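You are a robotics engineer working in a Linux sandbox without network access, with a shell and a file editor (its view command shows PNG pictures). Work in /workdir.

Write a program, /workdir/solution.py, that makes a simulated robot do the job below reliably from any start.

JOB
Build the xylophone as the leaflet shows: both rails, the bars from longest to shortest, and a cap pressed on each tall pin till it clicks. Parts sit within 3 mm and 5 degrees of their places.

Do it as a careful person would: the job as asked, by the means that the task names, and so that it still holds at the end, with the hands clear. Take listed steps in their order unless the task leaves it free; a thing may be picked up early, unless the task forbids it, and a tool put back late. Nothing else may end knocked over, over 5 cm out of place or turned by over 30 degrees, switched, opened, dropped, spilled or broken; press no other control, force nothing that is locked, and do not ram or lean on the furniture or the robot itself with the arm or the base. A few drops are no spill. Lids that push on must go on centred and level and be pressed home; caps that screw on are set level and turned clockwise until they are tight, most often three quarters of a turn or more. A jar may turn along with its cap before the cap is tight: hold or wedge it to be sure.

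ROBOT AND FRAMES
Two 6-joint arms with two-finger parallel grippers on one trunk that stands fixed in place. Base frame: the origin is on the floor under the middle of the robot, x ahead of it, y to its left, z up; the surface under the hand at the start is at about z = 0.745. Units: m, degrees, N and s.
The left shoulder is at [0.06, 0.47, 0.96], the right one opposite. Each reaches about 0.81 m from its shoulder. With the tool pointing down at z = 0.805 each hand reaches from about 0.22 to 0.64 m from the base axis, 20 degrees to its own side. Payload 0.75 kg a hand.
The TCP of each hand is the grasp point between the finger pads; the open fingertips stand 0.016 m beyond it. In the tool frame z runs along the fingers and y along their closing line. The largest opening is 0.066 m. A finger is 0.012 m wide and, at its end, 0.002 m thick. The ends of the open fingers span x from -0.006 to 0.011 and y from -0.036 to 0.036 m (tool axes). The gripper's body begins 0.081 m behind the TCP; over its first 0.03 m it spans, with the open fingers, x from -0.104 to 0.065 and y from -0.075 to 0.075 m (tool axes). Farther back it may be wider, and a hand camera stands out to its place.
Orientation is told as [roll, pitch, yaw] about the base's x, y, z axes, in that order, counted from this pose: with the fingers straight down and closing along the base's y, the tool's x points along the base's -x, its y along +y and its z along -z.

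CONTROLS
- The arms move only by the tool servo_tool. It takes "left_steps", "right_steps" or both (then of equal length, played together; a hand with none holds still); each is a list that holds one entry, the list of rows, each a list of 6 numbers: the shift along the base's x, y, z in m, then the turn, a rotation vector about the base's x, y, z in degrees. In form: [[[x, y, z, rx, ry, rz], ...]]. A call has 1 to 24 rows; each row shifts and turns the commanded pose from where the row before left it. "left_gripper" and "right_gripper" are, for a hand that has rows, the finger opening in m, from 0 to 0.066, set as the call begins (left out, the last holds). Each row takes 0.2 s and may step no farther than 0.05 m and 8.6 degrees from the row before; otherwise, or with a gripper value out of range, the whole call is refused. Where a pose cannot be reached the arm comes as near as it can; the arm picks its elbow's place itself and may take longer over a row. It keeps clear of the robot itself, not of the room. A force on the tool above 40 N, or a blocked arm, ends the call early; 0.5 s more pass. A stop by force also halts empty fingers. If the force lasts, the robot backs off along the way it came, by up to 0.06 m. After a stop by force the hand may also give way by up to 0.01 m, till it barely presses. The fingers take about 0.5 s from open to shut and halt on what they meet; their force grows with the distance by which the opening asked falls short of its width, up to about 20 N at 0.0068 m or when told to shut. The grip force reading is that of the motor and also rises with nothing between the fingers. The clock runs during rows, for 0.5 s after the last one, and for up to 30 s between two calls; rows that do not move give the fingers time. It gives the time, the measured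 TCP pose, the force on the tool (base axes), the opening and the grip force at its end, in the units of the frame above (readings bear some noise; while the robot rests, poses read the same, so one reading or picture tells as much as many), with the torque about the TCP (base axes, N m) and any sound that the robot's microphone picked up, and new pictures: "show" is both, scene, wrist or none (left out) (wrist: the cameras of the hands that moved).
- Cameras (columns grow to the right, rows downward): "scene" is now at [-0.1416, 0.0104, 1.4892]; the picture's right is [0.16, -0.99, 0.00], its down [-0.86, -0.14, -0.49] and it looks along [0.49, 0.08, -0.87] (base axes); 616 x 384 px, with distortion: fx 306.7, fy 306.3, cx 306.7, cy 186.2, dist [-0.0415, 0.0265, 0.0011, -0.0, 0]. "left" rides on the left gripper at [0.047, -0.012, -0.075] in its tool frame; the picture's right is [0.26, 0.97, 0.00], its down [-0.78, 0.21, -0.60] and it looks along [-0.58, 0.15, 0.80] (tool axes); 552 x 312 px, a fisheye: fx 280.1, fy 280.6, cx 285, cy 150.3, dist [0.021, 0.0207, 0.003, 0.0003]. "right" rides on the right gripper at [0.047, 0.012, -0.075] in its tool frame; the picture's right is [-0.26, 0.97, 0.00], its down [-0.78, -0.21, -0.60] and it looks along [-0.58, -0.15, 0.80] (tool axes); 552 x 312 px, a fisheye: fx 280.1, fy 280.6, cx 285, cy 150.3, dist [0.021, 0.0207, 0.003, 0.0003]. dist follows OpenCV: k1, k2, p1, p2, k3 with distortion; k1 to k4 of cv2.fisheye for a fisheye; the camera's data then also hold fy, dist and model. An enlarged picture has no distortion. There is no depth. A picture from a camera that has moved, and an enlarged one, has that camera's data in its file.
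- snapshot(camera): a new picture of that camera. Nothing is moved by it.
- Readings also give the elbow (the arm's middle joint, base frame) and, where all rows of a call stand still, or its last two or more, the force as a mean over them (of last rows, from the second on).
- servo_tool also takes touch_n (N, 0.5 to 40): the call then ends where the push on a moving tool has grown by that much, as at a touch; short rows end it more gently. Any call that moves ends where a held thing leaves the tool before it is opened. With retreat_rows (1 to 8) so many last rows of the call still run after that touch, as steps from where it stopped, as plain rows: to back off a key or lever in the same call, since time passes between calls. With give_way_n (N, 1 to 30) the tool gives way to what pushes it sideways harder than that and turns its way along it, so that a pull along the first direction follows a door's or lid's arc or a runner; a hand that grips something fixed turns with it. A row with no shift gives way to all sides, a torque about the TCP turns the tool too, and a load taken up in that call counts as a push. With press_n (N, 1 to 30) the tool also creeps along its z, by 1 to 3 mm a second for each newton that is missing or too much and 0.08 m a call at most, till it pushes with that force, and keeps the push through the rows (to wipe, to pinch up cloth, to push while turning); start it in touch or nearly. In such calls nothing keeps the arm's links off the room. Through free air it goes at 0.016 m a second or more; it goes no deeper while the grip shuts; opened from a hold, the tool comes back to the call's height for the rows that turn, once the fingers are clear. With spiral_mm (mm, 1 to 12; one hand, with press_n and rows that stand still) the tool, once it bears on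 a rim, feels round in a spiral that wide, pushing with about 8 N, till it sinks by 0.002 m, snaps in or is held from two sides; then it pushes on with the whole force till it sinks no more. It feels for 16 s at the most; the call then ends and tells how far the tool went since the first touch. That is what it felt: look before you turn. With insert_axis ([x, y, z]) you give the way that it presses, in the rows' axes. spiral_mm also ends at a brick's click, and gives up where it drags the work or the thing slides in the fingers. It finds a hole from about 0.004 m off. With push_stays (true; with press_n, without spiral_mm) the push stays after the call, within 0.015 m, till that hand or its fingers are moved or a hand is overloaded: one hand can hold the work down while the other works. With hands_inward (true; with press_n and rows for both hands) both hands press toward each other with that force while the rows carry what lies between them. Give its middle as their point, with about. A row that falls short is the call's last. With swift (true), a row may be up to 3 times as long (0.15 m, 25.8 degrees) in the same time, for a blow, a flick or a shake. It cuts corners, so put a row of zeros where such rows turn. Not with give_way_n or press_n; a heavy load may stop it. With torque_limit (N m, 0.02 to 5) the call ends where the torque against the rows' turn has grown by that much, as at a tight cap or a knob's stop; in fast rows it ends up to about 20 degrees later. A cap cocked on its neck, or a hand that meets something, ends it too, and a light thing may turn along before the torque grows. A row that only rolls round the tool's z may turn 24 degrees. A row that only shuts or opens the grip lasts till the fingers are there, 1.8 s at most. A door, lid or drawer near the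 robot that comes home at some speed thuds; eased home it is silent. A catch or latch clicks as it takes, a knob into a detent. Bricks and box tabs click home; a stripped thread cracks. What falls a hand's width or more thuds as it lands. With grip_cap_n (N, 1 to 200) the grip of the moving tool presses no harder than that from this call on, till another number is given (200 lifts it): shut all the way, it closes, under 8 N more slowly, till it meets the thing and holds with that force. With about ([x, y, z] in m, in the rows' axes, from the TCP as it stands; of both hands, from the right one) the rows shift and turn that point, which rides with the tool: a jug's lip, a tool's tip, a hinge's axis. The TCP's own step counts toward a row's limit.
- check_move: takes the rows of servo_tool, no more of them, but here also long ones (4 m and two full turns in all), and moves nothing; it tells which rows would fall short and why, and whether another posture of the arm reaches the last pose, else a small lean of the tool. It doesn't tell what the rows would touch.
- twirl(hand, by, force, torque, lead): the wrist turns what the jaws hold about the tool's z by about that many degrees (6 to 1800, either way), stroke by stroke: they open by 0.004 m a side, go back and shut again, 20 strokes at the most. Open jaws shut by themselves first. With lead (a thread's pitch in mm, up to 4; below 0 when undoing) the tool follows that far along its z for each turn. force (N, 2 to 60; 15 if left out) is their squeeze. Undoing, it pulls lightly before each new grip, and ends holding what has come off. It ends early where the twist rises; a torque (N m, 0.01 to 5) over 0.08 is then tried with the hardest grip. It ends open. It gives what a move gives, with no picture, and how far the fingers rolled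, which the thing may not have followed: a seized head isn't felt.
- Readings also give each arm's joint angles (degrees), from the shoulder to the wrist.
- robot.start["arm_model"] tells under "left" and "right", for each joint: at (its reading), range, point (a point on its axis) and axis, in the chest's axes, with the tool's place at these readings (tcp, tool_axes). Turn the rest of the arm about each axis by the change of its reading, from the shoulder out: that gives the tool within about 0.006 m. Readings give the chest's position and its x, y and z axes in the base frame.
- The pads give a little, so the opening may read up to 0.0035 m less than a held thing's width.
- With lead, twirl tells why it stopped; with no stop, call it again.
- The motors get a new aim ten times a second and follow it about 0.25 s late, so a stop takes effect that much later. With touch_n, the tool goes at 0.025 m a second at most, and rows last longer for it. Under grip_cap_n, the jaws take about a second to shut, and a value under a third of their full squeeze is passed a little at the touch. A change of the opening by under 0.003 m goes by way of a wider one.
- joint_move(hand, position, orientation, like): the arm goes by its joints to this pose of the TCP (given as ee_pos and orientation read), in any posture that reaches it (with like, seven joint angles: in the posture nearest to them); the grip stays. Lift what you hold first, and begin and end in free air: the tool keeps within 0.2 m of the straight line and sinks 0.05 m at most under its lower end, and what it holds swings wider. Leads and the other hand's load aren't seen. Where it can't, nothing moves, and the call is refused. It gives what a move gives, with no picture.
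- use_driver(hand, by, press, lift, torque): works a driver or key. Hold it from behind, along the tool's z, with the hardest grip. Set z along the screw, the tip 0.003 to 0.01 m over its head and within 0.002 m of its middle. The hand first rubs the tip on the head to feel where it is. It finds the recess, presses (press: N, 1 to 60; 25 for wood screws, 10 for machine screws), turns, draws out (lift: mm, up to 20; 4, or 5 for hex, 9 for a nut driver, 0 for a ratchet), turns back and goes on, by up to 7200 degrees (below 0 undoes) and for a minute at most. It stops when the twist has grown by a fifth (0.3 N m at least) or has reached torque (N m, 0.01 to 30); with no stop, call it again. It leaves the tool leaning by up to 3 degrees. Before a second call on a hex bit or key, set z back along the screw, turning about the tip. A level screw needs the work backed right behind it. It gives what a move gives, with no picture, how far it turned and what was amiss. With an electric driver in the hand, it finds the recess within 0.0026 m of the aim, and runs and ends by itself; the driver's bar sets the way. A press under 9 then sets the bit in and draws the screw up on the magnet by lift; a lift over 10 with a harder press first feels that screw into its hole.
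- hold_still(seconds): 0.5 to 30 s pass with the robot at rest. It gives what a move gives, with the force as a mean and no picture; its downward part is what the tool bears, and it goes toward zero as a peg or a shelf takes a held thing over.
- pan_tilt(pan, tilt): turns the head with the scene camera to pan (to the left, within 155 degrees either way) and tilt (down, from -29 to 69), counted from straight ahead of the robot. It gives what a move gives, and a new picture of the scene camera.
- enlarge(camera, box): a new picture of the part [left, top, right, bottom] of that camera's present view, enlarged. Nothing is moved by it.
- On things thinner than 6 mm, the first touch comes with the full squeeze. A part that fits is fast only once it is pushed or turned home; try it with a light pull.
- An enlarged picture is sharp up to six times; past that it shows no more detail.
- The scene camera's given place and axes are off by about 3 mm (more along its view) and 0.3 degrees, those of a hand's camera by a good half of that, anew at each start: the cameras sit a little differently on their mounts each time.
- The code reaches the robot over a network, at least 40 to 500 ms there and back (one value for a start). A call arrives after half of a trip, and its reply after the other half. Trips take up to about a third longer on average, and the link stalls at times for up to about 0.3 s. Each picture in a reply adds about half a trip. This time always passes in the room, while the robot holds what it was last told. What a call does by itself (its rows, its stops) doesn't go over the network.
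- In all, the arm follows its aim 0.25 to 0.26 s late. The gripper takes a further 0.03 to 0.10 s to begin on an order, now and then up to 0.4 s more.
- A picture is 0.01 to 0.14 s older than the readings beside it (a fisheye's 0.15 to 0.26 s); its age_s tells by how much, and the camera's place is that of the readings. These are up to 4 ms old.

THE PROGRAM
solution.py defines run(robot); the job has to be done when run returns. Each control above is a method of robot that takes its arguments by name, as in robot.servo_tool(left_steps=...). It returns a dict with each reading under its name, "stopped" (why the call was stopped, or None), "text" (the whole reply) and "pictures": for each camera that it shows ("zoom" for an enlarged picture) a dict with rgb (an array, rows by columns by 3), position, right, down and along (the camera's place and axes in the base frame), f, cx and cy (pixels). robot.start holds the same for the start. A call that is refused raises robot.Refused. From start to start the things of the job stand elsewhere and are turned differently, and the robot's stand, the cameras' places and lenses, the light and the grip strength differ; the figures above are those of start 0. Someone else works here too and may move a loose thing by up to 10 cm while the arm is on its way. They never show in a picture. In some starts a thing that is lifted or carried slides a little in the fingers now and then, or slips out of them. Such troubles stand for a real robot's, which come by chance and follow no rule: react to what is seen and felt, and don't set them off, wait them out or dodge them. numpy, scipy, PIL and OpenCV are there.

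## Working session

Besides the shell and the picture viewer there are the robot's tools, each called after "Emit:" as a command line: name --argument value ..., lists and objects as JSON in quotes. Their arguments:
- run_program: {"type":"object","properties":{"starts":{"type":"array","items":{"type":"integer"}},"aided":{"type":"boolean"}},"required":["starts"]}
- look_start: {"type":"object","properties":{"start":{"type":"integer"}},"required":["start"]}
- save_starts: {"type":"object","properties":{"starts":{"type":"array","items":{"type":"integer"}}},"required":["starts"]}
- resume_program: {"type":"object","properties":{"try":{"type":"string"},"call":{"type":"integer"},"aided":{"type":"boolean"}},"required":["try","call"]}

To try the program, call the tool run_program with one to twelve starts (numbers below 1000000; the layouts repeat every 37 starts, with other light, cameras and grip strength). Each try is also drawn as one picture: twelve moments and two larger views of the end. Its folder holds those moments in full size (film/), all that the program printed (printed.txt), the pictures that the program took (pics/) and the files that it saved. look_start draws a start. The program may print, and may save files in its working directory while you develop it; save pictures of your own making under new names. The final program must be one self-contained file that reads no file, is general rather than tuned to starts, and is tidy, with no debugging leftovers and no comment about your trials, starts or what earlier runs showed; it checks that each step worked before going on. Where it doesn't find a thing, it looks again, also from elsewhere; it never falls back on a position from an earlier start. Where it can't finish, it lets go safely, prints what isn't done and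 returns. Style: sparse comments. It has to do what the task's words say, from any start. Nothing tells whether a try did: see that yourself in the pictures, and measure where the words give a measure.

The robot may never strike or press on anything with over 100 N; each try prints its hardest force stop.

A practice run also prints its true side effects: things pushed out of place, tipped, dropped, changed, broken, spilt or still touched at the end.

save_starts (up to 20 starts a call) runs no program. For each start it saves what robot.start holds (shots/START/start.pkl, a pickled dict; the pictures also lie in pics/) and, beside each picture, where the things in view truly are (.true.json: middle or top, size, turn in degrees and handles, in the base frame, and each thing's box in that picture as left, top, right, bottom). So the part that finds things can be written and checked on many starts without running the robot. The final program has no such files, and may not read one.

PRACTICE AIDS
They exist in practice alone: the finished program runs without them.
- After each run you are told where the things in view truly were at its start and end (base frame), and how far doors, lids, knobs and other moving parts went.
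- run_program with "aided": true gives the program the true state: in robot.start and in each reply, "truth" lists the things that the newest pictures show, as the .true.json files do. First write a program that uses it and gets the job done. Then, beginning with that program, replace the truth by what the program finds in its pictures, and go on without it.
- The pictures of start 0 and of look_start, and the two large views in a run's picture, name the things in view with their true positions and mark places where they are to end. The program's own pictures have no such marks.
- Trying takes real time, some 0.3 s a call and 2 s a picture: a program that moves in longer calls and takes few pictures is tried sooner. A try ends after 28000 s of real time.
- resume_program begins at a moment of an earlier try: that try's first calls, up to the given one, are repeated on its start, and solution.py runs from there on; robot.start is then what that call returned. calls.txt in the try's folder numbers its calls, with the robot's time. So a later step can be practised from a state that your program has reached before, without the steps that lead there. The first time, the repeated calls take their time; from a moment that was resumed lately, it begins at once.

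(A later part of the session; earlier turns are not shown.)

```bash
cd /workdir && python - <<'E'
import pickle,numpy as np
np.set_printoptions(precision=2,suppress=True,linewidth=200,floatmode='fixed',sign=' ')
o=pickle.load(open('runs/015_start0/out.pkl','rb')); sg=np.array([1,-1,1,1,1,1])
E=np.array([(u-q)*sg for t,d,u,q in o])*57.3; E-=(E.max(0)+E.min(0))/2
for k in range(1,len(o)): print(o[k][0],'%+.1f'%o[k][1],E[k],(o[k][3]-o[k-1][3])*sg*57.3)
E
```

```text
0.3/5 -0.3 [ 0.09  0.52  0.19 -0.03 -0.09 -0.40] [ 0.00  0.02  0.05 -0.37 -0.14  0.15]
0.3/5 -0.3 [-0.23  0.17 -0.17 -0.28  0.22 -0.29] [ 0.01  0.05  0.06 -0.05 -0.61 -0.41]
0.3/5 -0.3 [-0.32 -0.13 -0.09  0.03 -0.28 -0.44] [-0.21 -0.00 -0.37 -0.61  0.20 -0.15]
0.3/5 -0.3 [-0.32 -0.40 -0.15 -0.25  0.10 -0.05] [-0.30 -0.03 -0.24 -0.03 -0.68 -0.69]
0.3/5 -0.3 [-0.17 -0.60 -0.41 -0.36  0.11  0.03] [-0.45 -0.10 -0.04 -0.19 -0.31 -0.38]
0.3/5 -0.3 [-0.24 -0.53 -0.43 -0.41  0.09 -0.21] [-0.22 -0.37 -0.28 -0.25 -0.28 -0.07]
0.3/5 -0.3 [-0.27 -0.65 -0.46 -0.18  0.19 -0.22] [-0.27 -0.18 -0.27 -0.53 -0.40 -0.28]
0.3/5 -0.3 [-0.19 -0.53 -0.25 -0.29  0.24  0.42] [-0.38 -0.42 -0.51 -0.18 -0.35 -0.94]
0.3/5 +0.3 [ 0.11 -0.23  0.04  0.04  0.38  0.27] [ 0.00  0.00  0.01 -0.03  0.17  0.45]
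0.3/5 +0.3 [ 0.24 -0.02  0.18  0.14  0.07  0.16] [ 0.17  0.08  0.16  0.20  0.60  0.41]
0.3/5 +0.3 [ 0.24  0.25  0.05 -0.18  0.53  0.07] [ 0.30  0.03  0.43  0.62 -0.16  0.39]
0.3/5 +0.3 [ 0.28  0.61  0.33 -0.13  0.19  0.07] [ 0.27 -0.05  0.02  0.26  0.64  0.30]
0.3/5 +0.3 [ 0.16  0.71  0.10  0.12  0.53  0.17] [ 0.42  0.19  0.53  0.05 -0.04  0.20]
0.3/5 +0.3 [ 0.23  0.81  0.35  0.27  0.24  0.12] [ 0.23  0.20  0.05  0.14  0.59  0.35]
0.3/5 +0.3 [ 0.25  0.85  0.40 -0.10  0.15 -0.16] [ 0.28  0.26  0.25  0.67  0.39  0.58]
0.3/5 +0.3 [ 0.30  0.68  0.32  0.13  0.22  0.10] [ 0.25  0.47  0.38  0.07  0.23  0.04]
0.1/1 -0.1 [ 0.19  0.52  0.10 -0.09  0.28  0.02] [ 0.01  0.06  0.13  0.11 -0.16 -0.02]
0.1/1 -0.1 [ 0.09  0.40 -0.00 -0.24  0.08 -0.06] [ 0.00  0.02  0.00  0.05  0.10 -0.02]
0.1/1 -0.1 [-0.02  0.33 -0.00 -0.27 -0.04 -0.16] [ 0.01 -0.03 -0.10 -0.07  0.02 -0.01]
0.1/1 -0.1 [-0.11  0.21 -0.14  0.10 -0.12 -0.22] [-0.01  0.01  0.04 -0.47 -0.02 -0.04]
0.1/1 -0.1 [-0.21  0.10 -0.19  0.00 -0.31 -0.25] [-0.00  0.01 -0.05  0.00  0.10 -0.07]
0.1/1 -0.1 [-0.27  0.03 -0.23 -0.12 -0.11 -0.30] [-0.03 -0.02 -0.07  0.03 -0.31 -0.04]
0.1/1 -0.1 [-0.23 -0.10 -0.33 -0.29 -0.17 -0.07] [-0.15  0.02  0.01  0.06 -0.04 -0.34]
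0.1/1 -0.1 [-0.23 -0.16 -0.35 -0.04 -0.12  0.09] [-0.09 -0.04 -0.09 -0.35 -0.15 -0.26]
0.1/1 -0.1 [-0.34 -0.29 -0.23  0.01 -0.16 -0.11] [ 0.01  0.02 -0.22 -0.15 -0.06  0.11]
0.1/1 -0.1 [-0.23 -0.42 -0.15 -0.08 -0.36 -0.20] [-0.21  0.03 -0.18 -0.01  0.10 -0.01]
0.1/1 -0.1 [-0.21 -0.45 -0.02 -0.10 -0.40 -0.22] [-0.12 -0.06 -0.23 -0.08 -0.06 -0.08]
0.1/1 -0.1 [-0.29 -0.60 -0.15 -0.19 -0.30 -0.32] [-0.02  0.05  0.03 -0.01 -0.20 -0.00]
0.1/1 -0.1 [-0.16 -0.64 -0.11 -0.23 -0.45 -0.38] [-0.23 -0.06 -0.14 -0.06  0.05 -0.04]
0.1/1 -0.1 [-0.18 -0.62 -0.16 -0.36 -0.31 -0.18] [-0.08 -0.13 -0.05  0.04 -0.24 -0.29]
0.1/1 -0.1 [-0.06 -0.62 -0.20 -0.49 -0.38 -0.23] [-0.22 -0.10 -0.05  0.03 -0.03 -0.06]
0.1/1 -0.1 [-0.16 -0.53  0.13 -0.07 -0.53 -0.25] [ 0.01 -0.19 -0.44 -0.52  0.06 -0.08]
0.1/1 -0.1 [-0.24 -0.62 -0.03 -0.24 -0.23 -0.25] [-0.02 -0.01  0.06  0.08 -0.40 -0.10]
0.1/1 -0.1 [-0.22 -0.65 -0.13 -0.35 -0.23 -0.38] [-0.13 -0.07  0.00  0.01 -0.10  0.03]
0.1/1 -0.1 [-0.27 -0.56  0.01  0.16 -0.38 -0.43] [-0.05 -0.19 -0.24 -0.61  0.04 -0.06]
0.1/1 -0.1 [-0.33 -0.65  0.02  0.10 -0.36 -0.55] [-0.04 -0.01 -0.11 -0.04 -0.12  0.02]
0.1/1 +0.1 [-0.22 -0.46  0.22  0.29 -0.37 -0.43] [-0.01 -0.08 -0.10 -0.09  0.11 -0.02]
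0.1/1 +0.1 [-0.15 -0.40  0.23  0.34 -0.25 -0.39] [ 0.03  0.04  0.09  0.04 -0.02  0.06]
0.1/1 +0.1 [-0.02 -0.25  0.42  0.39 -0.29 -0.24] [-0.03 -0.05 -0.09  0.05  0.13 -0.04]
0.1/1 +0.1 [ 0.08 -0.15  0.52  0.49 -0.19 -0.14] [ 0.00 -0.00  0.00  0.00  0.00  0.00]
0.1/1 +0.1 [ 0.20 -0.04  0.60 -0.27 -0.22  0.11] [-0.02 -0.01  0.02  0.86  0.13 -0.15]
0.1/1 +0.1 [ 0.25  0.03  0.41 -0.04  0.04  0.01] [ 0.04  0.03  0.29 -0.13 -0.16  0.19]
0.1/1 +0.1 [ 0.32  0.15  0.50 -0.00  0.09  0.14] [ 0.03 -0.02  0.01  0.06  0.05 -0.03]
0.1/1 +0.1 [ 0.21  0.22  0.27  0.07  0.20  0.02] [ 0.21  0.03  0.33  0.03 -0.01  0.22]
0.1/1 +0.1 [ 0.22  0.28  0.32  0.20  0.18 -0.06] [ 0.09  0.04  0.05 -0.04  0.12  0.19]
0.1/1 +0.1 [ 0.29  0.41  0.13 -0.16  0.31  0.01] [ 0.03 -0.02  0.28  0.46 -0.03  0.03]
0.1/1 +0.1 [ 0.35  0.48  0.21 -0.08  0.39  0.16] [ 0.04  0.02  0.02  0.01  0.03 -0.06]
0.1/1 +0.1 [ 0.30  0.60  0.08 -0.09  0.28  0.21] [ 0.15 -0.01  0.23  0.12  0.21  0.06]
0.1/1 +0.1 [ 0.31  0.57 -0.01 -0.09  0.35  0.23] [ 0.09  0.12  0.19  0.10  0.03  0.08]
0.1/1 +0.1 [ 0.29  0.73  0.19 -0.01  0.38  0.23] [ 0.11 -0.06 -0.10  0.02  0.07  0.10]
0.1/1 +0.1 [ 0.25  0.54  0.10  0.17  0.47  0.11] [ 0.14  0.29  0.19 -0.08  0.02  0.21]
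0.1/1 +0.1 [ 0.34  0.61  0.16  0.05  0.11  0.17] [ 0.01  0.03  0.05  0.21  0.46  0.05]
0.1/1 +0.1 [ 0.26  0.68  0.25  0.17  0.24  0.01] [ 0.18  0.03  0.01 -0.01 -0.04  0.25]
0.1/1 +0.1 [ 0.27  0.57  0.14  0.26  0.34  0.12] [ 0.09  0.21  0.21  0.00  0.00 -0.01]
0.1/1 +0.1 [ 0.35  0.71  0.28  0.30 -0.21 -0.12] [ 0.02 -0.03 -0.04  0.07  0.65  0.34]
0.1/1 +0.1 [ 0.29  0.76  0.42  0.40 -0.19 -0.20] [ 0.16  0.04 -0.04 -0.01  0.08  0.18]
0.3/2 -0.3 [-0.03  0.39  0.10  0.08 -0.39 -0.52] [ 0.02  0.08  0.02  0.02 -0.10  0.02]
0.3/2 -0.3 [-0.32  0.09 -0.20 -0.21 -0.19 -0.19] [-0.01 -0.00 -0.00 -0.00 -0.50 -0.63]
0.3/2 -0.3 [-0.33 -0.18 -0.14 -0.05 -0.18 -0.31] [-0.30 -0.03 -0.36 -0.46 -0.31 -0.19]
0.3/2 -0.3 [-0.39 -0.46 -0.24  0.04 -0.24 -0.55] [-0.24 -0.02 -0.21 -0.39 -0.24 -0.05]
0.3/2 -0.3 [-0.28 -0.76 -0.47 -0.19 -0.17 -0.39] [-0.41  0.00 -0.07 -0.07 -0.36 -0.46]
0.3/2 -0.3 [-0.13 -0.81 -0.60 -0.45 -0.15  0.05] [-0.46 -0.25 -0.17 -0.04 -0.32 -0.74]
0.3/2 -0.3 [-0.35 -0.84 -0.59 -0.05 -0.14 -0.13] [-0.08 -0.27 -0.31 -0.70 -0.31 -0.12]
0.3/2 -0.3 [-0.19 -0.85 -0.49 -0.38 -0.21 -0.07] [-0.46 -0.29 -0.40  0.02 -0.22 -0.37]
0.3/2 +0.3 [ 0.12 -0.57 -0.28 -0.31  0.27  0.50] [-0.01  0.02  0.08  0.23 -0.19 -0.27]
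0.3/2 +0.3 [ 0.35 -0.24  0.07 -0.13  0.16  0.55] [ 0.08 -0.03 -0.04  0.12  0.42  0.25]
0.3/2 +0.3 [ 0.25  0.01  0.14  0.11  0.22  0.36] [ 0.39  0.05  0.23  0.06  0.23  0.49]
0.3/2 +0.3 [ 0.32  0.42  0.31 -0.20  0.24  0.52] [ 0.23 -0.11  0.13  0.61  0.28  0.14]
0.3/2 +0.3 [ 0.30  0.66  0.18 -0.11  0.23  0.21] [ 0.32  0.06  0.43  0.21  0.31  0.61]
0.3/2 +0.3 [ 0.22  0.71  0.28  0.19  0.33 -0.10] [ 0.38  0.25  0.20  0.00  0.20  0.61]
0.3/2 +0.3 [ 0.20  0.76  0.26  0.24  0.46 -0.14] [ 0.31  0.25  0.31  0.25  0.18  0.35]
0.3/2 +0.3 [ 0.22  0.70  0.27  0.10  0.11  0.08] [ 0.28  0.36  0.30  0.45  0.65  0.08]
```

```bash
cd /workdir && ls && wc -l src/*.py exp/*.py
```

```text
exp
lay.py
lay2.py
mont.py
pics
runs
shots
solution.py
src
start0
   69 src/a_geom.py
   79 src/b_parts.py
  212 src/c_vision.py
  202 src/d_arm.py
  134 src/e_world.py
   21 exp/cal1.py
   57 exp/cal2.py
   29 exp/cal3.py
   19 exp/dev.py
    8 exp/e1.py
   24 exp/e2.py
   21 exp/e3.py
   24 exp/e4.py
   33 exp/e5.py
   29 exp/e6.py
   29 exp/e7.py
   15 exp/e8.py
   22 exp/fing.py
   47 exp/fing2.py
  150 exp/job0.py
   77 exp/lib0.py
   19 exp/ortho.py
   10 exp/s6.py
   10 exp/show.py
   27 exp/stiff.py
   28 exp/stiff2.py
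   28 exp/stiff3.py
 1423 total
```

```bash
cd /workdir && cat src/a_geom.py src/b_parts.py src/c_vision.py
```

```text
"""Builds the xylophone kit: two rails, eight bars and eight caps."""
import numpy as np
import cv2
from scipy.spatial.transform import Rotation

DEG = np.pi / 180
MM = 1e-3
EX, EY, EZ = np.eye(3)


# ---------------------------------------------------------------- poses

def unit(v):
    return np.asarray(v, float) / (np.linalg.norm(v) + 1e-12)


def rot(w):
    return cv2.Rodrigues(np.asarray(w, float))[0]


def rotvec(R):
    return Rotation.from_matrix(R).as_rotvec()


def pose(p=(0, 0, 0), R=None):
    T = np.eye(4)
    T[:3, 3] = p
    if R is not None:
        T[:3, :3] = R
    return T


def inv(T):
    return pose(-T[:3, :3].T @ T[:3, 3], T[:3, :3].T)


def apply(T, P):
    return np.asarray(P, float) @ T[:3, :3].T + T[:3, 3]


def nudge(T, d):
    """T shifted by d[:3] and turned by d[3:], both in its own axes."""
    return T @ pose(d[:3], rot(d[3:]))


def offset(A, B):
    D = inv(A) @ B
    return np.r_[D[:3, 3], rotvec(D[:3, :3])]


def shifted(T, d):
    return pose(d) @ T


def turned(T, w, about):
    R = rot(w)
    return pose(about - R @ about, R) @ T


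def flat(p, yaw):
    return pose(p, rot(EZ * yaw))


def heading(v):
    return np.arctan2(v[1], v[0])


def wrap(a):
    return (a + np.pi) % (2 * np.pi) - np.pi


# ---------------------------------------------------------------- the kit

PITCH = 42.05 * MM
PIN_U = (np.arange(8) - 3.5) * PITCH
HOLE_U = 3 * PITCH
RAIL_L, RAIL_W, RAIL_H = 331.6 * MM, 18 * MM, 18 * MM
PAD_TOP = 20 * MM
PIN_TOP = {"maple": 31 * MM, "walnut": 40 * MM}
BASE_H, DOWEL_TOP = 18 * MM, 32 * MM
BAR_L = (176 - 7.4 * np.arange(8)) * MM
BAR_W, BAR_H = 26 * MM, 12 * MM
BAR_HOLE = 0.277 * BAR_L
CAP_R, CAP_H = 7 * MM, 13.5 * MM
SLANT = np.arctan2(BAR_HOLE[0] - BAR_HOLE[7], 7 * 42 * MM)


def ring(x, y, z, r, n=16):
    a = np.arange(n) * 2 * np.pi / n
    return np.c_[x + r * np.cos(a), y + r * np.sin(a), np.full(n, z)]


def block(x, y, z0, z1, lx, ly, cuts=2):
    return np.array([[x + a * lx, y + b * ly, z] for a in np.linspace(-0.5, 0.5, cuts)
                     for b in (-0.5, 0.5) for z in (z0, z1)])


def peg(x, y, z0, z1, r, dome):
    return np.vstack([ring(x, y, z0, r), ring(x, y, z1 - dome, r),
                      ring(x, y, z1 - 0.3 * dome, r - 0.3 * dome), ring(x, y, z1, max(r - dome, 0.1 * r))])


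def moved(T, shapes):
    return [(kind, apply(T, V)) for kind, V in shapes]


def rail_place(name):
    """A rail's pose on the base (base axes: x to the far side, y to the wide end)."""
    side = 1 if name == "maple" else -1
    return flat([side * BAR_HOLE.mean(), 0, BASE_H], np.pi / 2 - side * SLANT)


def bar_place(i):
    return pose([0, (3.5 - i) * 42 * MM, BASE_H + PAD_TOP])


def dowel(name, end):
    return apply(rail_place(name), [end * HOLE_U, 0, 0])


def base_outline():
    corners = [(sx * w, sy * 168.8 * MM) for sx in (-1, 1) for sy, w in ((1, 61.9 * MM), (-1, 44.1 * MM))]
    rim = cv2.convexHull(np.vstack([ring(x, y, 0, 10.7 * MM, 32)[:, :2] for x, y in corners]).astype(np.float32))[:, 0]
    mids = [a + (b - a) * t for a, b in zip(rim, np.roll(rim, 1, 0)) if np.linalg.norm(a - b) > 0.05
            for t in np.linspace(0.1, 0.9, 9)]
    rim = np.vstack([rim, mids])
    return np.vstack([np.c_[rim, np.full(len(rim), z)] for z in (1.2 * MM, BASE_H - 0.2 * MM)])


def base_shapes(bare=("maple", "walnut")):
    pegs = [("dowel", peg(*dowel(n, e), DOWEL_TOP, 4.1 * MM, 1.8 * MM)) for n in bare for e in (-1, 1)]
    return [("wood", base_outline())] + pegs


def rail_shapes(name):
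    out = [(name, block(0, 0, 0, RAIL_H, RAIL_L, RAIL_W, 12))]
    out += [("hole", ring(e * HOLE_U, 0, RAIL_H, 4.5 * MM)) for e in (-1, 1)]
    out += [("green", block(u, 0, RAIL_H, PAD_TOP - 0.4 * MM, 21.8 * MM, 13.5 * MM)) for u in PIN_U]
    return out + [("brass", peg(u, 0, PAD_TOP, PIN_TOP[name] - 0.7 * MM, 2.2 * MM, 1.2 * MM)) for u in PIN_U]


def bar_shapes(i):
    holes = [("hole", ring(e * BAR_HOLE[i], 0, BAR_H - 0.2 * MM, 3.5 * MM)) for e in (-1, 1)]
    return [("red", block(0, 0, 0, BAR_H - 0.25 * MM, BAR_L[i] - 0.4 * MM, BAR_W - 0.5 * MM, 8))] + holes


def cap_shapes():
    return [("black", peg(0, 0, 0, CAP_H, CAP_R, 1.5 * MM))]


# ---------------------------------------------------------------- vision

class View:
    """An enlarged (pinhole) picture and the pose of its camera."""

    def __init__(self, pic):
        self.rgb = np.asarray(pic["rgb"])[..., :3]
        self.f, self.c = float(pic["f"]), np.array([pic["cx"], pic["cy"]], float)
        u, _, vt = np.linalg.svd(np.array([pic["right"], pic["down"], pic["along"]], float).T)
        self.told = pose(pic["position"], u @ vt)
        self.T = self.told
        self.h, self.w = self.rgb.shape[:2]
        self.img = cv2.GaussianBlur(self.rgb.astype(np.float32), (0, 0), 0.7)
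        self.hidden = np.zeros((self.h, self.w), np.uint8)

    def pixels(self, P):
        return P[..., :2] / np.maximum(P[..., 2:], 1e-4) * self.f + self.c

    def project(self, P):
        return self.pixels(apply(inv(self.T), P))

    def ray(self, uv):
        uv = np.asarray(uv, float)
        return np.concatenate([(uv - self.c) / self.f, np.ones(uv.shape[:-1] + (1,))], -1) @ self.T[:3, :3].T

    def on_plane(self, uv, z):
        d = self.ray(uv)
        return self.T[:3, 3] + d * (z - self.T[2, 3]) / d[..., 2:]

    def inside(self, uv, margin=0):
        return np.all((uv >= margin) & (uv <= np.array([self.w, self.h]) - 1 - margin), -1)

    def sample(self, img, uv, how=cv2.INTER_LINEAR):
        uv = np.asarray(uv, np.float32)
        return cv2.remap(img, uv[..., 0], uv[..., 1], how, borderMode=cv2.BORDER_REPLICATE)

    def paint(self, mask, V, value=1):
        """Fills the outline of a convex body given in the camera's axes."""
        V = V[V[:, 2] > 0.004]
        if len(V) > 2:
            hull = cv2.convexHull(np.clip(self.pixels(V), -2e4, 2e4).astype(np.float32))
            cv2.fillConvexPoly(mask, np.round(hull * 8).astype(np.int32), value, shift=3)
        return mask


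def tints(c):
    """Red-green balance, warmth and log brightness of colours."""
    s = c.sum(-1) + 12
    return (c[..., 0] - c[..., 1]) / s, (c[..., 0] - c[..., 2]) / s, np.log(s)


def ramp(x, lo, hi):
    return np.clip((x - lo) / (hi - lo), 0, 1)


def edge_score(kind, a, b):
    """How well colours a (inside) and b (outside) fit the outline of that kind of thing."""
    (rg, warm, lum), (rg2, warm2, lum2) = tints(a), tints(b)
    if kind == "red":
        return ramp(rg, 0.12, 0.2) * ramp(rg - rg2, 0.03, 0.3) * ramp(rg2, 0.3, 0.2)
    if kind == "green":
        return ramp(-rg, 0.07, 0.14) * ramp(rg2 - rg, 0.04, 0.3)
    if kind == "hole":
        return ramp(lum2 - lum, 0.1, 0.8) * ramp(rg2, -0.02, 0.02)
    if kind == "black":
        return ramp(lum2 - lum, 0.1, 0.9) * ramp(np.abs(rg), 0.14, 0.08)
    if kind == "brass":
        return ramp(warm, 0.14, 0.25) * ramp(warm - warm2, 0.03, 0.35) * ramp(rg, 0.26, 0.2)
    if kind == "dowel":
        return ramp(rg - rg2, 0.008, 0.06) * ramp(warm2, 0.02, 0.06)
    if kind == "walnut":
        return ramp(rg, 0.03, 0.07) * ramp(rg, 0.26, 0.2) * np.maximum(ramp(lum2 - lum, 0.1, 0.9), ramp(rg - rg2, 0.04, 0.16))
    return ramp(warm, 0.04, 0.08) * ramp(warm - warm2, 0.03, 0.16) * ramp(rg, 0.16, 0.12)


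def outline(view, C, shapes, cover=(), step=5.0):
    """Points on the visible outlines of shapes posed at C in the camera: (kind, points, normals, width)."""
    out = []
    blocked = view.hidden.copy()
    for V in cover:
        view.paint(blocked, V)
    layer = np.zeros_like(blocked)
    seen = []
    for k, (kind, V) in enumerate(shapes):
        P = apply(C, V)
        front = P[:, 2] > 0.012
        if front.sum() < 3:
            continue
        uv = view.pixels(P[front])
        if (uv.max(0) < 0).any() or (uv.min(0) > [view.w, view.h]).any():
            continue
        seen.append((k, kind, V[front], P[front], uv))
        view.paint(layer, P, k + 1)
    for k, kind, V, P, uv in seen:
        i = cv2.convexHull(uv.astype(np.float32), returnPoints=False)[:, 0]
        j = np.roll(i, -1)
        d = uv[j] - uv[i]
        length = np.linalg.norm(d, axis=1) + 1e-9
        run = np.r_[0, np.cumsum(length)]
        width = 4 * cv2.contourArea(uv[i].astype(np.float32)) / run[-1]
        s = np.arange(0.5, min(run[-1], 4e4), min(step, run[-1] / 12) * (2 if width > 60 else 1))
        e = np.clip(np.searchsorted(run, s) - 1, 0, len(i) - 1)
        t = (s - run[e]) / length[e]
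        za, zb = P[i[e], 2], P[j[e], 2]
        t = (t * za / (t * za + (1 - t) * zb))[:, None]
        X = V[i[e]] * (1 - t) + V[j[e]] * t
        at = view.pixels(apply(C, X))
        n = d[e, ::-1] * [1, -1] / length[e, None]
        n *= np.sign(((at - uv[i].mean(0)) * n).sum(1))[:, None]
        ok = view.inside(at, 3)
        for side in (-1.5, 1.5):
            x, y = np.clip(np.round(at + side * n), 0, [view.w - 1, view.h - 1]).astype(int).T
            ok &= (blocked[y, x] == 0) & ((layer[y, x] <= k + 1) | (side > 0))
        if ok.any():
            out.append((kind, X[ok], n[ok], width))
    return out


def find_edges(view, C, lines, reach):
    """Looks along each normal for the edge; gives points, normals, pixels and weights."""
    found = []
    for kind in {line[0] for line in lines}:
        X, n = (np.vstack([line[k] for line in lines if line[0] == kind]) for k in (1, 2))
        at = view.pixels(apply(C, X))
        r = int(np.ceil(reach))
        s = np.arange(-r - 3, r + 4)
        colours = view.sample(view.img, at[:, None] + s[:, None] * n[:, None])
        score = edge_score(kind, colours[:, 1:-5], colours[:, 5:-1])
        jump = np.linalg.norm(colours[:, 2:-4] - colours[:, 4:-2], axis=2)
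        score = score * (0.6 + 0.4 * jump / (jump.max(1, keepdims=True) + 1e-6))
        best = (score * (1 - 0.4 * (s[3:-3] / (r + 1)) ** 2)).argmax(1)
        rows = np.arange(len(X))
        near = colours[rows[:, None], best[:, None] + np.arange(7)]
        span = near[:, 0] - near[:, -1]
        part = ((near - near[:, -1:]) * span[:, None]).sum(2) / ((span ** 2).sum(1, keepdims=True) + 1e-6)
        fine = np.clip(np.clip(part, 0, 1).sum(1) - 3.5, -1.5, 1.5)
        uv = at + (s[3:-3][best] + fine)[:, None] * n
        x, y = np.clip(np.round(uv), 0, [view.w - 1, view.h - 1]).astype(int).T
        weight = ramp(score[rows, best], 0.08, 0.4) * (view.hidden[y, x] == 0) * view.inside(uv, 2)
        found.append((X, n, uv, weight))
    return [np.concatenate(column) for column in zip(*found)]


class Fit:
    def __init__(self, C, info, share, count, rms):
        self.C, self.info, self.share, self.count, self.rms = C, info, share, count, rms

    def good(self, share=0.5, count=25):
        return self.share >= share and self.count >= count


def fit_pose(view, C, shapes, sigma, reach=(10, 5, 3, 2), cover=(), prior=None):
    """Pose in the camera that lays the shapes' outlines on the picture's edges, held to a prior by sigma."""
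    prior = C if prior is None else prior
    hold = np.diag(1 / np.asarray(sigma, float) ** 2)
    result = Fit(C, np.zeros((6, 6)), 0.0, 0, 9.0)
    for r in reach:
        lines = outline(view, C, shapes, cover)
        if not lines:
            return result
        X, n, uv, weight = find_edges(view, C, lines, r)
        for scale in (max(0.5 * r, 0.8), max(0.3 * r, 0.7), max(0.2 * r, 0.6), max(0.2 * r, 0.6)):
            P = apply(C, X)
            miss = ((view.pixels(P) - uv) * n).sum(1)
            g = np.c_[n, -(n * P[:, :2]).sum(1) / P[:, 2]] * (view.f / P[:, 2:]) @ C[:3, :3]
            J = np.c_[g, np.cross(X, g)]
            w = weight / (1 + (miss / scale) ** 2) ** 2 / 4.0
            info = J.T @ (J * w[:, None])
            C = nudge(C, -np.linalg.solve(info + hold, J.T @ (w * miss) + hold @ offset(prior, C)))
        hit = (np.abs(miss) < 1.3) & (weight > 0.2)
        result = Fit(C, info, hit.mean(), int(hit.sum()), float(np.sqrt(np.mean(miss[hit] ** 2))) if hit.any() else 9.0)
    return result


def colour_masks(img):
    rg, warm, lum = tints(img)
    return {"red": ramp(rg, 0.17, 0.23), "green": ramp(-rg, 0.09, 0.15),
            "wood": ramp(warm, 0.05, 0.09) * ramp(rg, 0.17, 0.13)}


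def aim(view, C, shapes, angle, spins=(0,), cover=()):
    """Coarse search: the turn of the camera, up to angle, that best lays the shapes on like colours."""
    k = 3
    size = (view.w // k, view.h // k)
    blocked = view.hidden.copy()
    for V in cover:
        view.paint(blocked, V)
    free = cv2.resize((blocked == 0).astype(np.float32), size, interpolation=cv2.INTER_AREA)
    masks = colour_masks(cv2.resize(view.img, size, interpolation=cv2.INTER_AREA))
    pad = int(np.tan(angle) * view.f / k) + 1
    best = (-np.inf, C)
    for spin in spins:
        D = pose(R=rot(EZ * spin)) @ C
        total = 0
        for kind, gain in (("red", 1.0), ("green", 2.0), ("wood", 0.25)):
            drawn = np.zeros((view.h, view.w), np.uint8)
            for other, V in shapes:
                view.paint(drawn, apply(D, V), int(other == kind or (kind == "wood" and other in ("maple", "walnut", "dowel"))))
            if drawn.any():
                drawn = cv2.resize(drawn.astype(np.float32), size, interpolation=cv2.INTER_AREA)
                drawn = drawn - 0.8 * cv2.blur(drawn, (15, 15))
                seen = np.pad(((masks[kind] - 0.3) * free).astype(np.float32), pad)
                total = total + gain * cv2.matchTemplate(seen, drawn, cv2.TM_CCORR)
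        if np.ndim(total):
            y, x = np.unravel_index(total.argmax(), total.shape)
            if total[y, x] > best[0]:
                middle = np.array([view.w, view.h]) / 2
                a, b = (unit(np.r_[(m - view.c) / view.f, 1]) for m in (middle, middle + k * (np.array([x, y]) - pad)))
                best = (total[y, x], pose(R=rot(np.cross(a, b))) @ D)
    return best[1]
```

```bash
cd /workdir && cat src/d_arm.py src/e_world.py
```

```text
# ---------------------------------------------------------------- the arms

BEND = np.arctan2(0.06, 0.3)
UPPER, FORE, HAND = np.hypot(0.06, 0.3), 0.3, 0.1997
LOW = np.array([-100, -60, 21, -160, 18, -171]) * DEG
HIGH = np.array([100, 68, 160, 160, 121, 171]) * DEG
SPARE = np.array([2, 2, 5, 3, 3, 2]) * DEG
BAND = np.array([0.24, 0.68, 0.46, 0.08, 0.08, 0.34]) * DEG
STIFF = np.array([100, 265, 227, 35, 40, 15.0])
PAD = np.array([3.7, 0, 11]) * MM
LENSES = {"wide": [40, 0, 512, 250], "middle": [90, 20, 462, 200], "close": [170, 50, 382, 170]}


def chain(q):
    """Joint axes, points on them and the tool pose, all from the shoulder."""
    A = rot(EZ * q[0]) @ rot(EY * (q[1] + BEND))
    B = A @ rot(EY * (q[2] - BEND))
    C = B @ rot(EZ * q[3])
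    R = C @ rot(EY * q[4]) @ rot(EZ * q[5])
    elbow = UPPER * A[:, 2]
    wrist = elbow + FORE * B[:, 2]
    return (np.array([EZ, A[:, 1], A[:, 1], B[:, 2], C[:, 1], R[:, 2]]),
            np.array([0 * EZ, 0 * EZ, elbow, wrist, wrist, wrist]), pose(wrist + HAND * R[:, 2], R))


def forward(q):
    return chain(q)[2]


def inverse(T):
    w = T[:3, 3] - HAND * T[:3, 2]
    c = (w @ w - UPPER ** 2 - FORE ** 2) / (2 * UPPER * FORE)
    e = np.arccos(min(max(c, -1), 1))
    slope = np.arctan2(np.hypot(w[0], w[1]), w[2]) - np.arctan2(FORE * np.sin(e), UPPER + FORE * np.cos(e))
    M = (rot(EZ * heading(w)) @ rot(EY * (slope + e))).T @ T[:3, :3]
    return np.array([heading(w), slope - BEND, e + BEND, np.arctan2(M[1, 2], M[0, 2]),
                     np.arccos(min(max(M[2, 2], -1), 1)), np.arctan2(M[2, 1], -M[2, 0])])


def lead_pose(q, lead):
    """The pose to command so that the soft joints come to rest at q."""
    axes, points, T = chain(q)
    upper, fore = points[2] / UPPER, axes[3]
    links = [0 * EZ, 0.9 * upper + 0.5 * fore + 0.1 * axes[5], 0.65 * fore + 0.2 * axes[5],
             0.7 * axes[5], 0.3 * axes[5], 0 * EZ]
    return forward(q + lead + (axes * np.cross(links, EZ)).sum(1) * DEG)


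def finger_shapes(gap):
    blade = [(x, y, 15.8) for x in (-1.2, 8.5) for y in (-0.1, 2)]
    blade += [(21.7, 5.1, -45.4), (21.7, 26.3, -45.4), (-25.8, 6.7, -52.4), (-25.8, 22, -52.4)]
    knuckle = [(17.7 + 10.4 * np.cos(a), y, -50.8 + 10.4 * np.sin(a)) for a in np.arange(16) * np.pi / 8 for y in (5.3, 25)]
    root = [(x, y, z) for x, z in ((25, -58), (10, -43), (-25, -52), (8, -80), (-25, -80)) for y in (6, 26)]
    return [("black", (np.array(V) * MM + EY * gap / 2) * [1, side, 1]) for V in (blade, knuckle, root) for side in (1, -1)]


def finger_points(gap):
    t = np.array([0, 0.05, 0.1, 0.15, 0.2, 0.27, 0.35, 0.45, 0.6, 0.8, 1])[:, None, None]
    out = []
    for _, V in finger_shapes(gap)[:2]:
        tip, root = V[[2, 3, 0, 1]], V[4:]
        tip, root = (np.vstack([W, (W[:2] + W[2:]) / 2]) for W in (tip, root))
        out.append((tip + t * (root - tip)).reshape(-1, 3))
    return np.vstack(out)


def lattice(*spans):
    axes = [np.linspace(a, b, int((b - a) / 14) + 2) for a, b in spans]
    return np.stack(np.meshgrid(*axes), -1).reshape(-1, 3) * MM


BODY = np.vstack([lattice((-24, 24), (-75, 75), (-95, -81)), lattice((28, 64), (-22, 22), (-92, -74)),
                  lattice((-102, -62), (-22, 22), (-108, -96)), lattice((-110, -100), (-22, 22), (-130, -114)),
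                  lattice((-45, 35), (-40, 40), (-150, -140)), lattice((-35, 35), (-45, 45), (-215, -205))])


class Arm:
    """One arm. Poses are true ones: the readings are corrected by what its camera has seen."""

    def __init__(self, robot, name):
        self.robot, self.name = robot, name
        self.side = 1 if name == "left" else -1
        start = robot.start
        self.shoulder = np.array(start["chest position"]) + start["arm_model"][name]["point"][1]
        self.error = np.zeros(9)
        self.doubt = np.diag(np.r_[[1.3 * DEG] * 6, [4 * MM] * 3] ** 2)
        self.lead = np.zeros(6)
        self.read(start)
        self.eye = inv(self.tool()) @ View(start["pictures"][name]).told
        self.swung = False
        self.sounds = ""
        self.part = self.held = None

    def read(self, reply):
        R = Rotation.from_euler("xyz", reply[self.name + "_orientation"], degrees=True).as_matrix() * [-1, 1, -1]
        self.q = inverse(pose(reply[self.name + "_ee_pos"] - self.shoulder, R))
        self.gap, self.force = reply[self.name + "_grip_width"], np.array(reply[self.name + "_wrist_force"])

    def tool(self, q=None):
        return pose(self.shoulder + self.error[6:]) @ forward((self.q if q is None else q) + self.error[:6])

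    def joints(self, T):
        return inverse(shifted(T, -self.shoulder - self.error[6:])) - self.error[:6]

    def reaches(self, T, spare=1.0):
        q = self.joints(T)
        return bool(np.all((q > LOW + spare * SPARE) & (q < HIGH - spare * SPARE)))

    def send(self, rows, **options):
        reply = self.robot.servo_tool(**{self.name + "_steps": [[[float(v) for v in row] for row in rows]]}, **options)
        self.read(reply)
        self.sounds += " ".join(line for line in reply["text"].splitlines() if "click" in line)
        return not reply["stopped"] and "out of reach" not in reply["text"]

    def drive(self, waypoints, gap=None, loaded=False, load=0.0):
        """Plays joint waypoints, each joint led by its friction; load adds to the last lead."""
        waypoints = [np.clip(q, LOW - DEG, HIGH + DEG / 2) for q in waypoints]
        options = {} if gap is None else {self.name + "_gripper": float(gap)}
        while waypoints:
            start, turn, lead, rows = self.q, self.q, self.lead, []
            last = lead_pose(start, lead)
            while waypoints and len(rows) < 20:
                q = waypoints.pop(0)
                going = np.abs(q - turn) > 0.025 * DEG
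                lead = np.where(going, BAND * np.sign(q - turn), np.clip(lead, -BAND, BAND))
                turn = np.where(going, q, turn)
                lead = lead + (0 if waypoints else load)
                T = lead_pose(q, lead)
                row = np.r_[T[:3, 3] - last[:3, 3], rotvec(T[:3, :3] @ last[:3, :3].T) / DEG]
                n = int(max(np.linalg.norm(row[:3]) / 0.049, np.linalg.norm(row[3:]) / 8.5)) + 1
                rows, last = rows + [row / n] * n, T
            done = self.send(rows[:24], **options)
            self.swung = np.abs(rows[-1] / [MM, MM, MM, 0.3, 0.3, 0.3]).max() > 8
            lag = lead + q - self.q
            moved = (np.abs(self.q - start) > 0.2 * DEG) & (np.abs(q - start) > 0.2 * DEG)
            self.lead = lag if loaded else np.clip(np.where(moved, lead, lag), -BAND, BAND)
            if not done or len(rows) > 24:
                self.lead = np.clip(self.lead, -BAND, BAND)
                return False
        return True

    def line(self, T, step=0.015, **options):
        here = self.tool()
        w = rotvec(T[:3, :3] @ here[:3, :3].T)
        n = int(max(np.linalg.norm(T[:3, 3] - here[:3, 3]) / step, np.linalg.norm(w) / (4 * DEG))) + 1
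        path = [pose(here[:3, 3] + t * (T[:3, 3] - here[:3, 3]), rot(t * w) @ here[:3, :3]) for t in np.arange(1, n + 1) / n]
        return self.drive([self.joints(P) for P in path], **options)

    def miss(self, T, marks):
        """How far the marks (points in the tool's axes) are from where they would be at T."""
        return np.linalg.norm((apply(self.tool(), marks) - apply(T, marks)) * [1, 1, 0.5], axis=-1).max()

    def settle(self, T, marks=PAD, within=0.6 * MM, tries=5):
        for _ in range(tries):
            if self.miss(T, marks) < within:
                break
            self.line(T)
        return self.miss(T, marks)

    def grip(self, gap):
        self.drive([self.q] * 3, gap=gap)

    def picture(self, lens="middle"):
        if self.swung:
            self.drive([self.q])
        view = View(self.robot.enlarge(camera=self.name, box=LENSES[lens])["pictures"]["zoom"])
        view.q, view.T = self.q, self.tool() @ self.eye
        for _, V in finger_shapes(self.gap):
            view.paint(view.hidden, apply(inv(self.eye), V))
        view.hidden = cv2.dilate(view.hidden, np.ones((7, 7), np.uint8))
        return view

    def find_fingers(self, view):
        """Corrects the camera's place on the hand from the fingers' outline."""
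        hidden, view.hidden = view.hidden, np.zeros_like(view.hidden)
        shapes = finger_shapes(self.gap)
        fit = fit_pose(view, inv(self.eye), shapes[:2], [3 * MM] * 3 + [0.1 * DEG] * 3, (16, 10, 6, 4, 3, 2),
                       cover=[apply(inv(self.eye), V) for _, V in shapes[2:4]])
        view.hidden = hidden
        if fit.good(0.45):
            self.eye = inv(fit.C)
        return fit

    def learn(self, view, fit, T, sigma):
        """Updates the joints' errors from a thing that is known to lie at T within sigma."""
        axes, points, _ = chain(view.q + self.error[:6])
        seen = view.T @ fit.C
        levers = seen[:3, 3] - self.shoulder - points
        J = np.block([[np.cross(axes, levers).T, np.eye(3)], [axes.T, np.zeros((3, 3))]])
        J = np.kron(np.eye(2), seen[:3, :3].T) @ J
        noise = np.linalg.inv(fit.info + np.eye(6)) + np.diag(np.square(sigma) + np.r_[[0.7 * MM] * 3, [0.25 * DEG] * 3] ** 2)
        miss = offset(seen, T)
        S = np.linalg.inv(J @ self.doubt @ J.T + noise)
        if miss @ S @ miss > 35:
            return False
        gain = self.doubt @ J.T @ S
        self.error = self.error + gain @ miss
        self.doubt = self.doubt - gain @ J @ self.doubt + np.diag(np.r_[[0.03 * DEG] * 6, [0.2 * MM] * 3] ** 2)
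        view.T = self.tool(view.q) @ self.eye
        return True


# ---------------------------------------------------------------- the table and what is on it

TABLE, MAT = 0.745, 0.756
CELL, CORNER, CELLS = 2 * MM, np.array([-0.1, -0.9]), (550, 900)
DOWN = np.diag([-1.0, 1.0, -1.0])
HALF_TURN = pose(R=rot(EZ * np.pi))


class Part:
    """A piece of the kit: T is where it lies, on is its pose on the base once it is fitted."""

    def __init__(self, kind, name, shapes, size, seat=None):
        self.kind, self.name, self.shapes, self.size, self.seat = kind, name, shapes, np.array(size), seat
        self.T = self.on = None
        cuts = np.linspace(-0.5, 0.5, int(size[0] / 0.02) + 2) * size[0]
        self.solids = [block((a + b) / 2, 0, 0, size[2], b - a, size[1]) for a, b in zip(cuts, cuts[1:])]
        if kind in ("base", "cap"):
            self.solids = [V for _, V in shapes]
        self.solids += [V[::4] for colour, V in shapes if colour == "brass"]
        self.points = np.vstack(self.solids)

    def tilt(self):
        return np.arccos(np.clip(self.T[2, 2], -1, 1))

    def middle(self):
        return apply(self.T, EZ * self.size[2] / 2)


def new_cap():
    return Part("cap", "a cap", cap_shapes(), (2 * CAP_R, 2 * CAP_R, CAP_H))


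def cells(P):
    return np.clip(np.round((P[..., :2] - CORNER) / CELL).astype(int), 0, np.array(CELLS) - 1)


def raise_to(z, V):
    at = cells(V)
    low, high = at.min(0), at.max(0) + 1
    patch = z[low[0]:high[0], low[1]:high[1]]
    mask = cv2.fillConvexPoly(np.zeros(patch.shape, np.uint8), cv2.convexHull((at - low)[:, ::-1].astype(np.int32)), 1)
    np.maximum(patch, mask * V[:, 2].max(), out=patch, casting="unsafe")


def bare_floor():
    """Heights of the table and of the robot's own deck and feet."""
    z = np.full(CELLS, TABLE, np.float32)
    raise_to(z, block(0, 0, 0.83, 0.832, 0.37, 1.7))
    for y in (-0.47, 0.47):
        raise_to(z, ring(0.06, y, 0.93, 0.1))
    return z


class Ground:
    """A map of heights that tells how far points are above everything near them."""

    def __init__(self, floor, parts):
        self.z = floor.copy()
        for part in parts:
            for V in part.solids:
                raise_to(self.z, apply(part.T, V))
        self.grown = {}

    def height(self, P, near):
        k = int(round(near / CELL))
        if k not in self.grown:
            self.grown[k] = cv2.dilate(self.z, cv2.getStructuringElement(cv2.MORPH_ELLIPSE, (2 * k + 1, 2 * k + 1)))
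        at = cells(P)
        return self.grown[k][at[..., 0], at[..., 1]]

    def room(self, P, near):
        return float((P[..., 2] - self.height(P, near)).min())


def lean_rotation(azimuth, lean):
    """The tool with its camera toward azimuth and its fingers leaning that way."""
    return rot(EZ * (azimuth + np.pi)) @ rot(EY * lean) @ DOWN


def sweep(arm, goal, pull):
    """Poses from the hand's to goal, round the shoulder, turning the way that the wrist allows."""
    ends = []
    for T in (arm.tool(), goal):
        w = T[:3, 3] - HAND * T[:3, 2] - arm.shoulder
        M = T[:3, :3] @ DOWN
        twist = np.arctan2(M[1, 0] - M[0, 1], M[0, 0] + M[1, 1])
        roll = arm.joints(T)[5]
        ends.append(np.r_[np.hypot(w[0], w[1]), heading(w), wrap(twist - heading(w) + roll) - roll, T[2, 3],
                          rotvec(rot(-EZ * twist) @ M)])
    a, b = ends
    d = b - a
    n = int(max(np.hypot(d[0], 0.6 * d[1]) / 0.012, abs(d[3]) / 0.012, (abs(d[1] + d[2]) + np.linalg.norm(d[4:])) / (3 * DEG))) + 1
    out = []
    for t in np.linspace(0, 1, n + 1):
        radius, bearing, spin, z, *tilt = a + t * d
        R = rot(EZ * (bearing + spin)) @ rot(tilt) @ DOWN
        radius -= pull * np.sin(np.pi * t)
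        p = arm.shoulder + radius * np.array([np.cos(bearing), np.sin(bearing), 0]) + HAND * R[:, 2]
        out.append(pose([p[0], p[1], z], R))
    return out


def route(arm, goal, ground):
    """Joint waypoints to goal: up as far as needed, across and down. None if there is no clear way."""
    points = np.vstack([BODY, finger_points(arm.gap)] + ([apply(arm.held, arm.part.points)] if arm.part else []))
    margin = 0.016 if arm.part else 0.022
    best = None
    for pull in (0, 0.04, -0.05, 0.09, -0.1, 0.15):
        across = sweep(arm, goal, pull)
        need = np.array([margin - ground.room(apply(T, points), 0.012) for T in across])
        z = np.array([T[2, 3] for T in across])
        rise = np.maximum(z, np.maximum.accumulate((z + need)[::-1])[::-1]) - z
        fall = np.maximum(z, np.maximum.accumulate(z + need)) - z
        lift = np.maximum(np.minimum(rise, fall), 0)
        lift = np.max([np.maximum(lift[k] - 0.006 * np.abs(np.arange(len(z)) - k).clip(3) + 0.018, 0) * (lift[k] > 0)
                       for k in range(len(z))], 0)
        path = [shifted(across[0], EZ * h) for h in np.arange(0, lift[0], 0.006)]
        path += [shifted(T, EZ * h) for T, h in zip(across, lift)]
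        path += [shifted(goal, EZ * h) for h in np.arange(0, lift[-1], 0.006)[::-1]]
        qs = np.array([arm.joints(T) for T in path])
        low, high = np.minimum(LOW - DEG, qs[[0, -1]].min(0) - DEG), np.maximum(HIGH + DEG, qs[[0, -1]].max(0) + DEG)
        cost = lift.max() + 0.2 * abs(pull)
        if np.all((qs > low) & (qs < high)) and np.abs(np.diff(qs, axis=0)).max() < 20 * DEG and (best is None or cost < best[0]):
            best = (cost, qs)
            if cost < 0.07:
                break
    if best is None:
        return None
    qs, pace = best[1], 2.4 if arm.part else 3.0
    last = len(qs) - 1
    marks = np.unique(np.clip(np.r_[np.arange(1, last - 1.5, pace), last - 1.5, last - 0.4, last], 0, last))
    return [qs[int(m)] + (m - int(m)) * (qs[min(int(m) + 1, last)] - qs[int(m)]) for m in marks]
```

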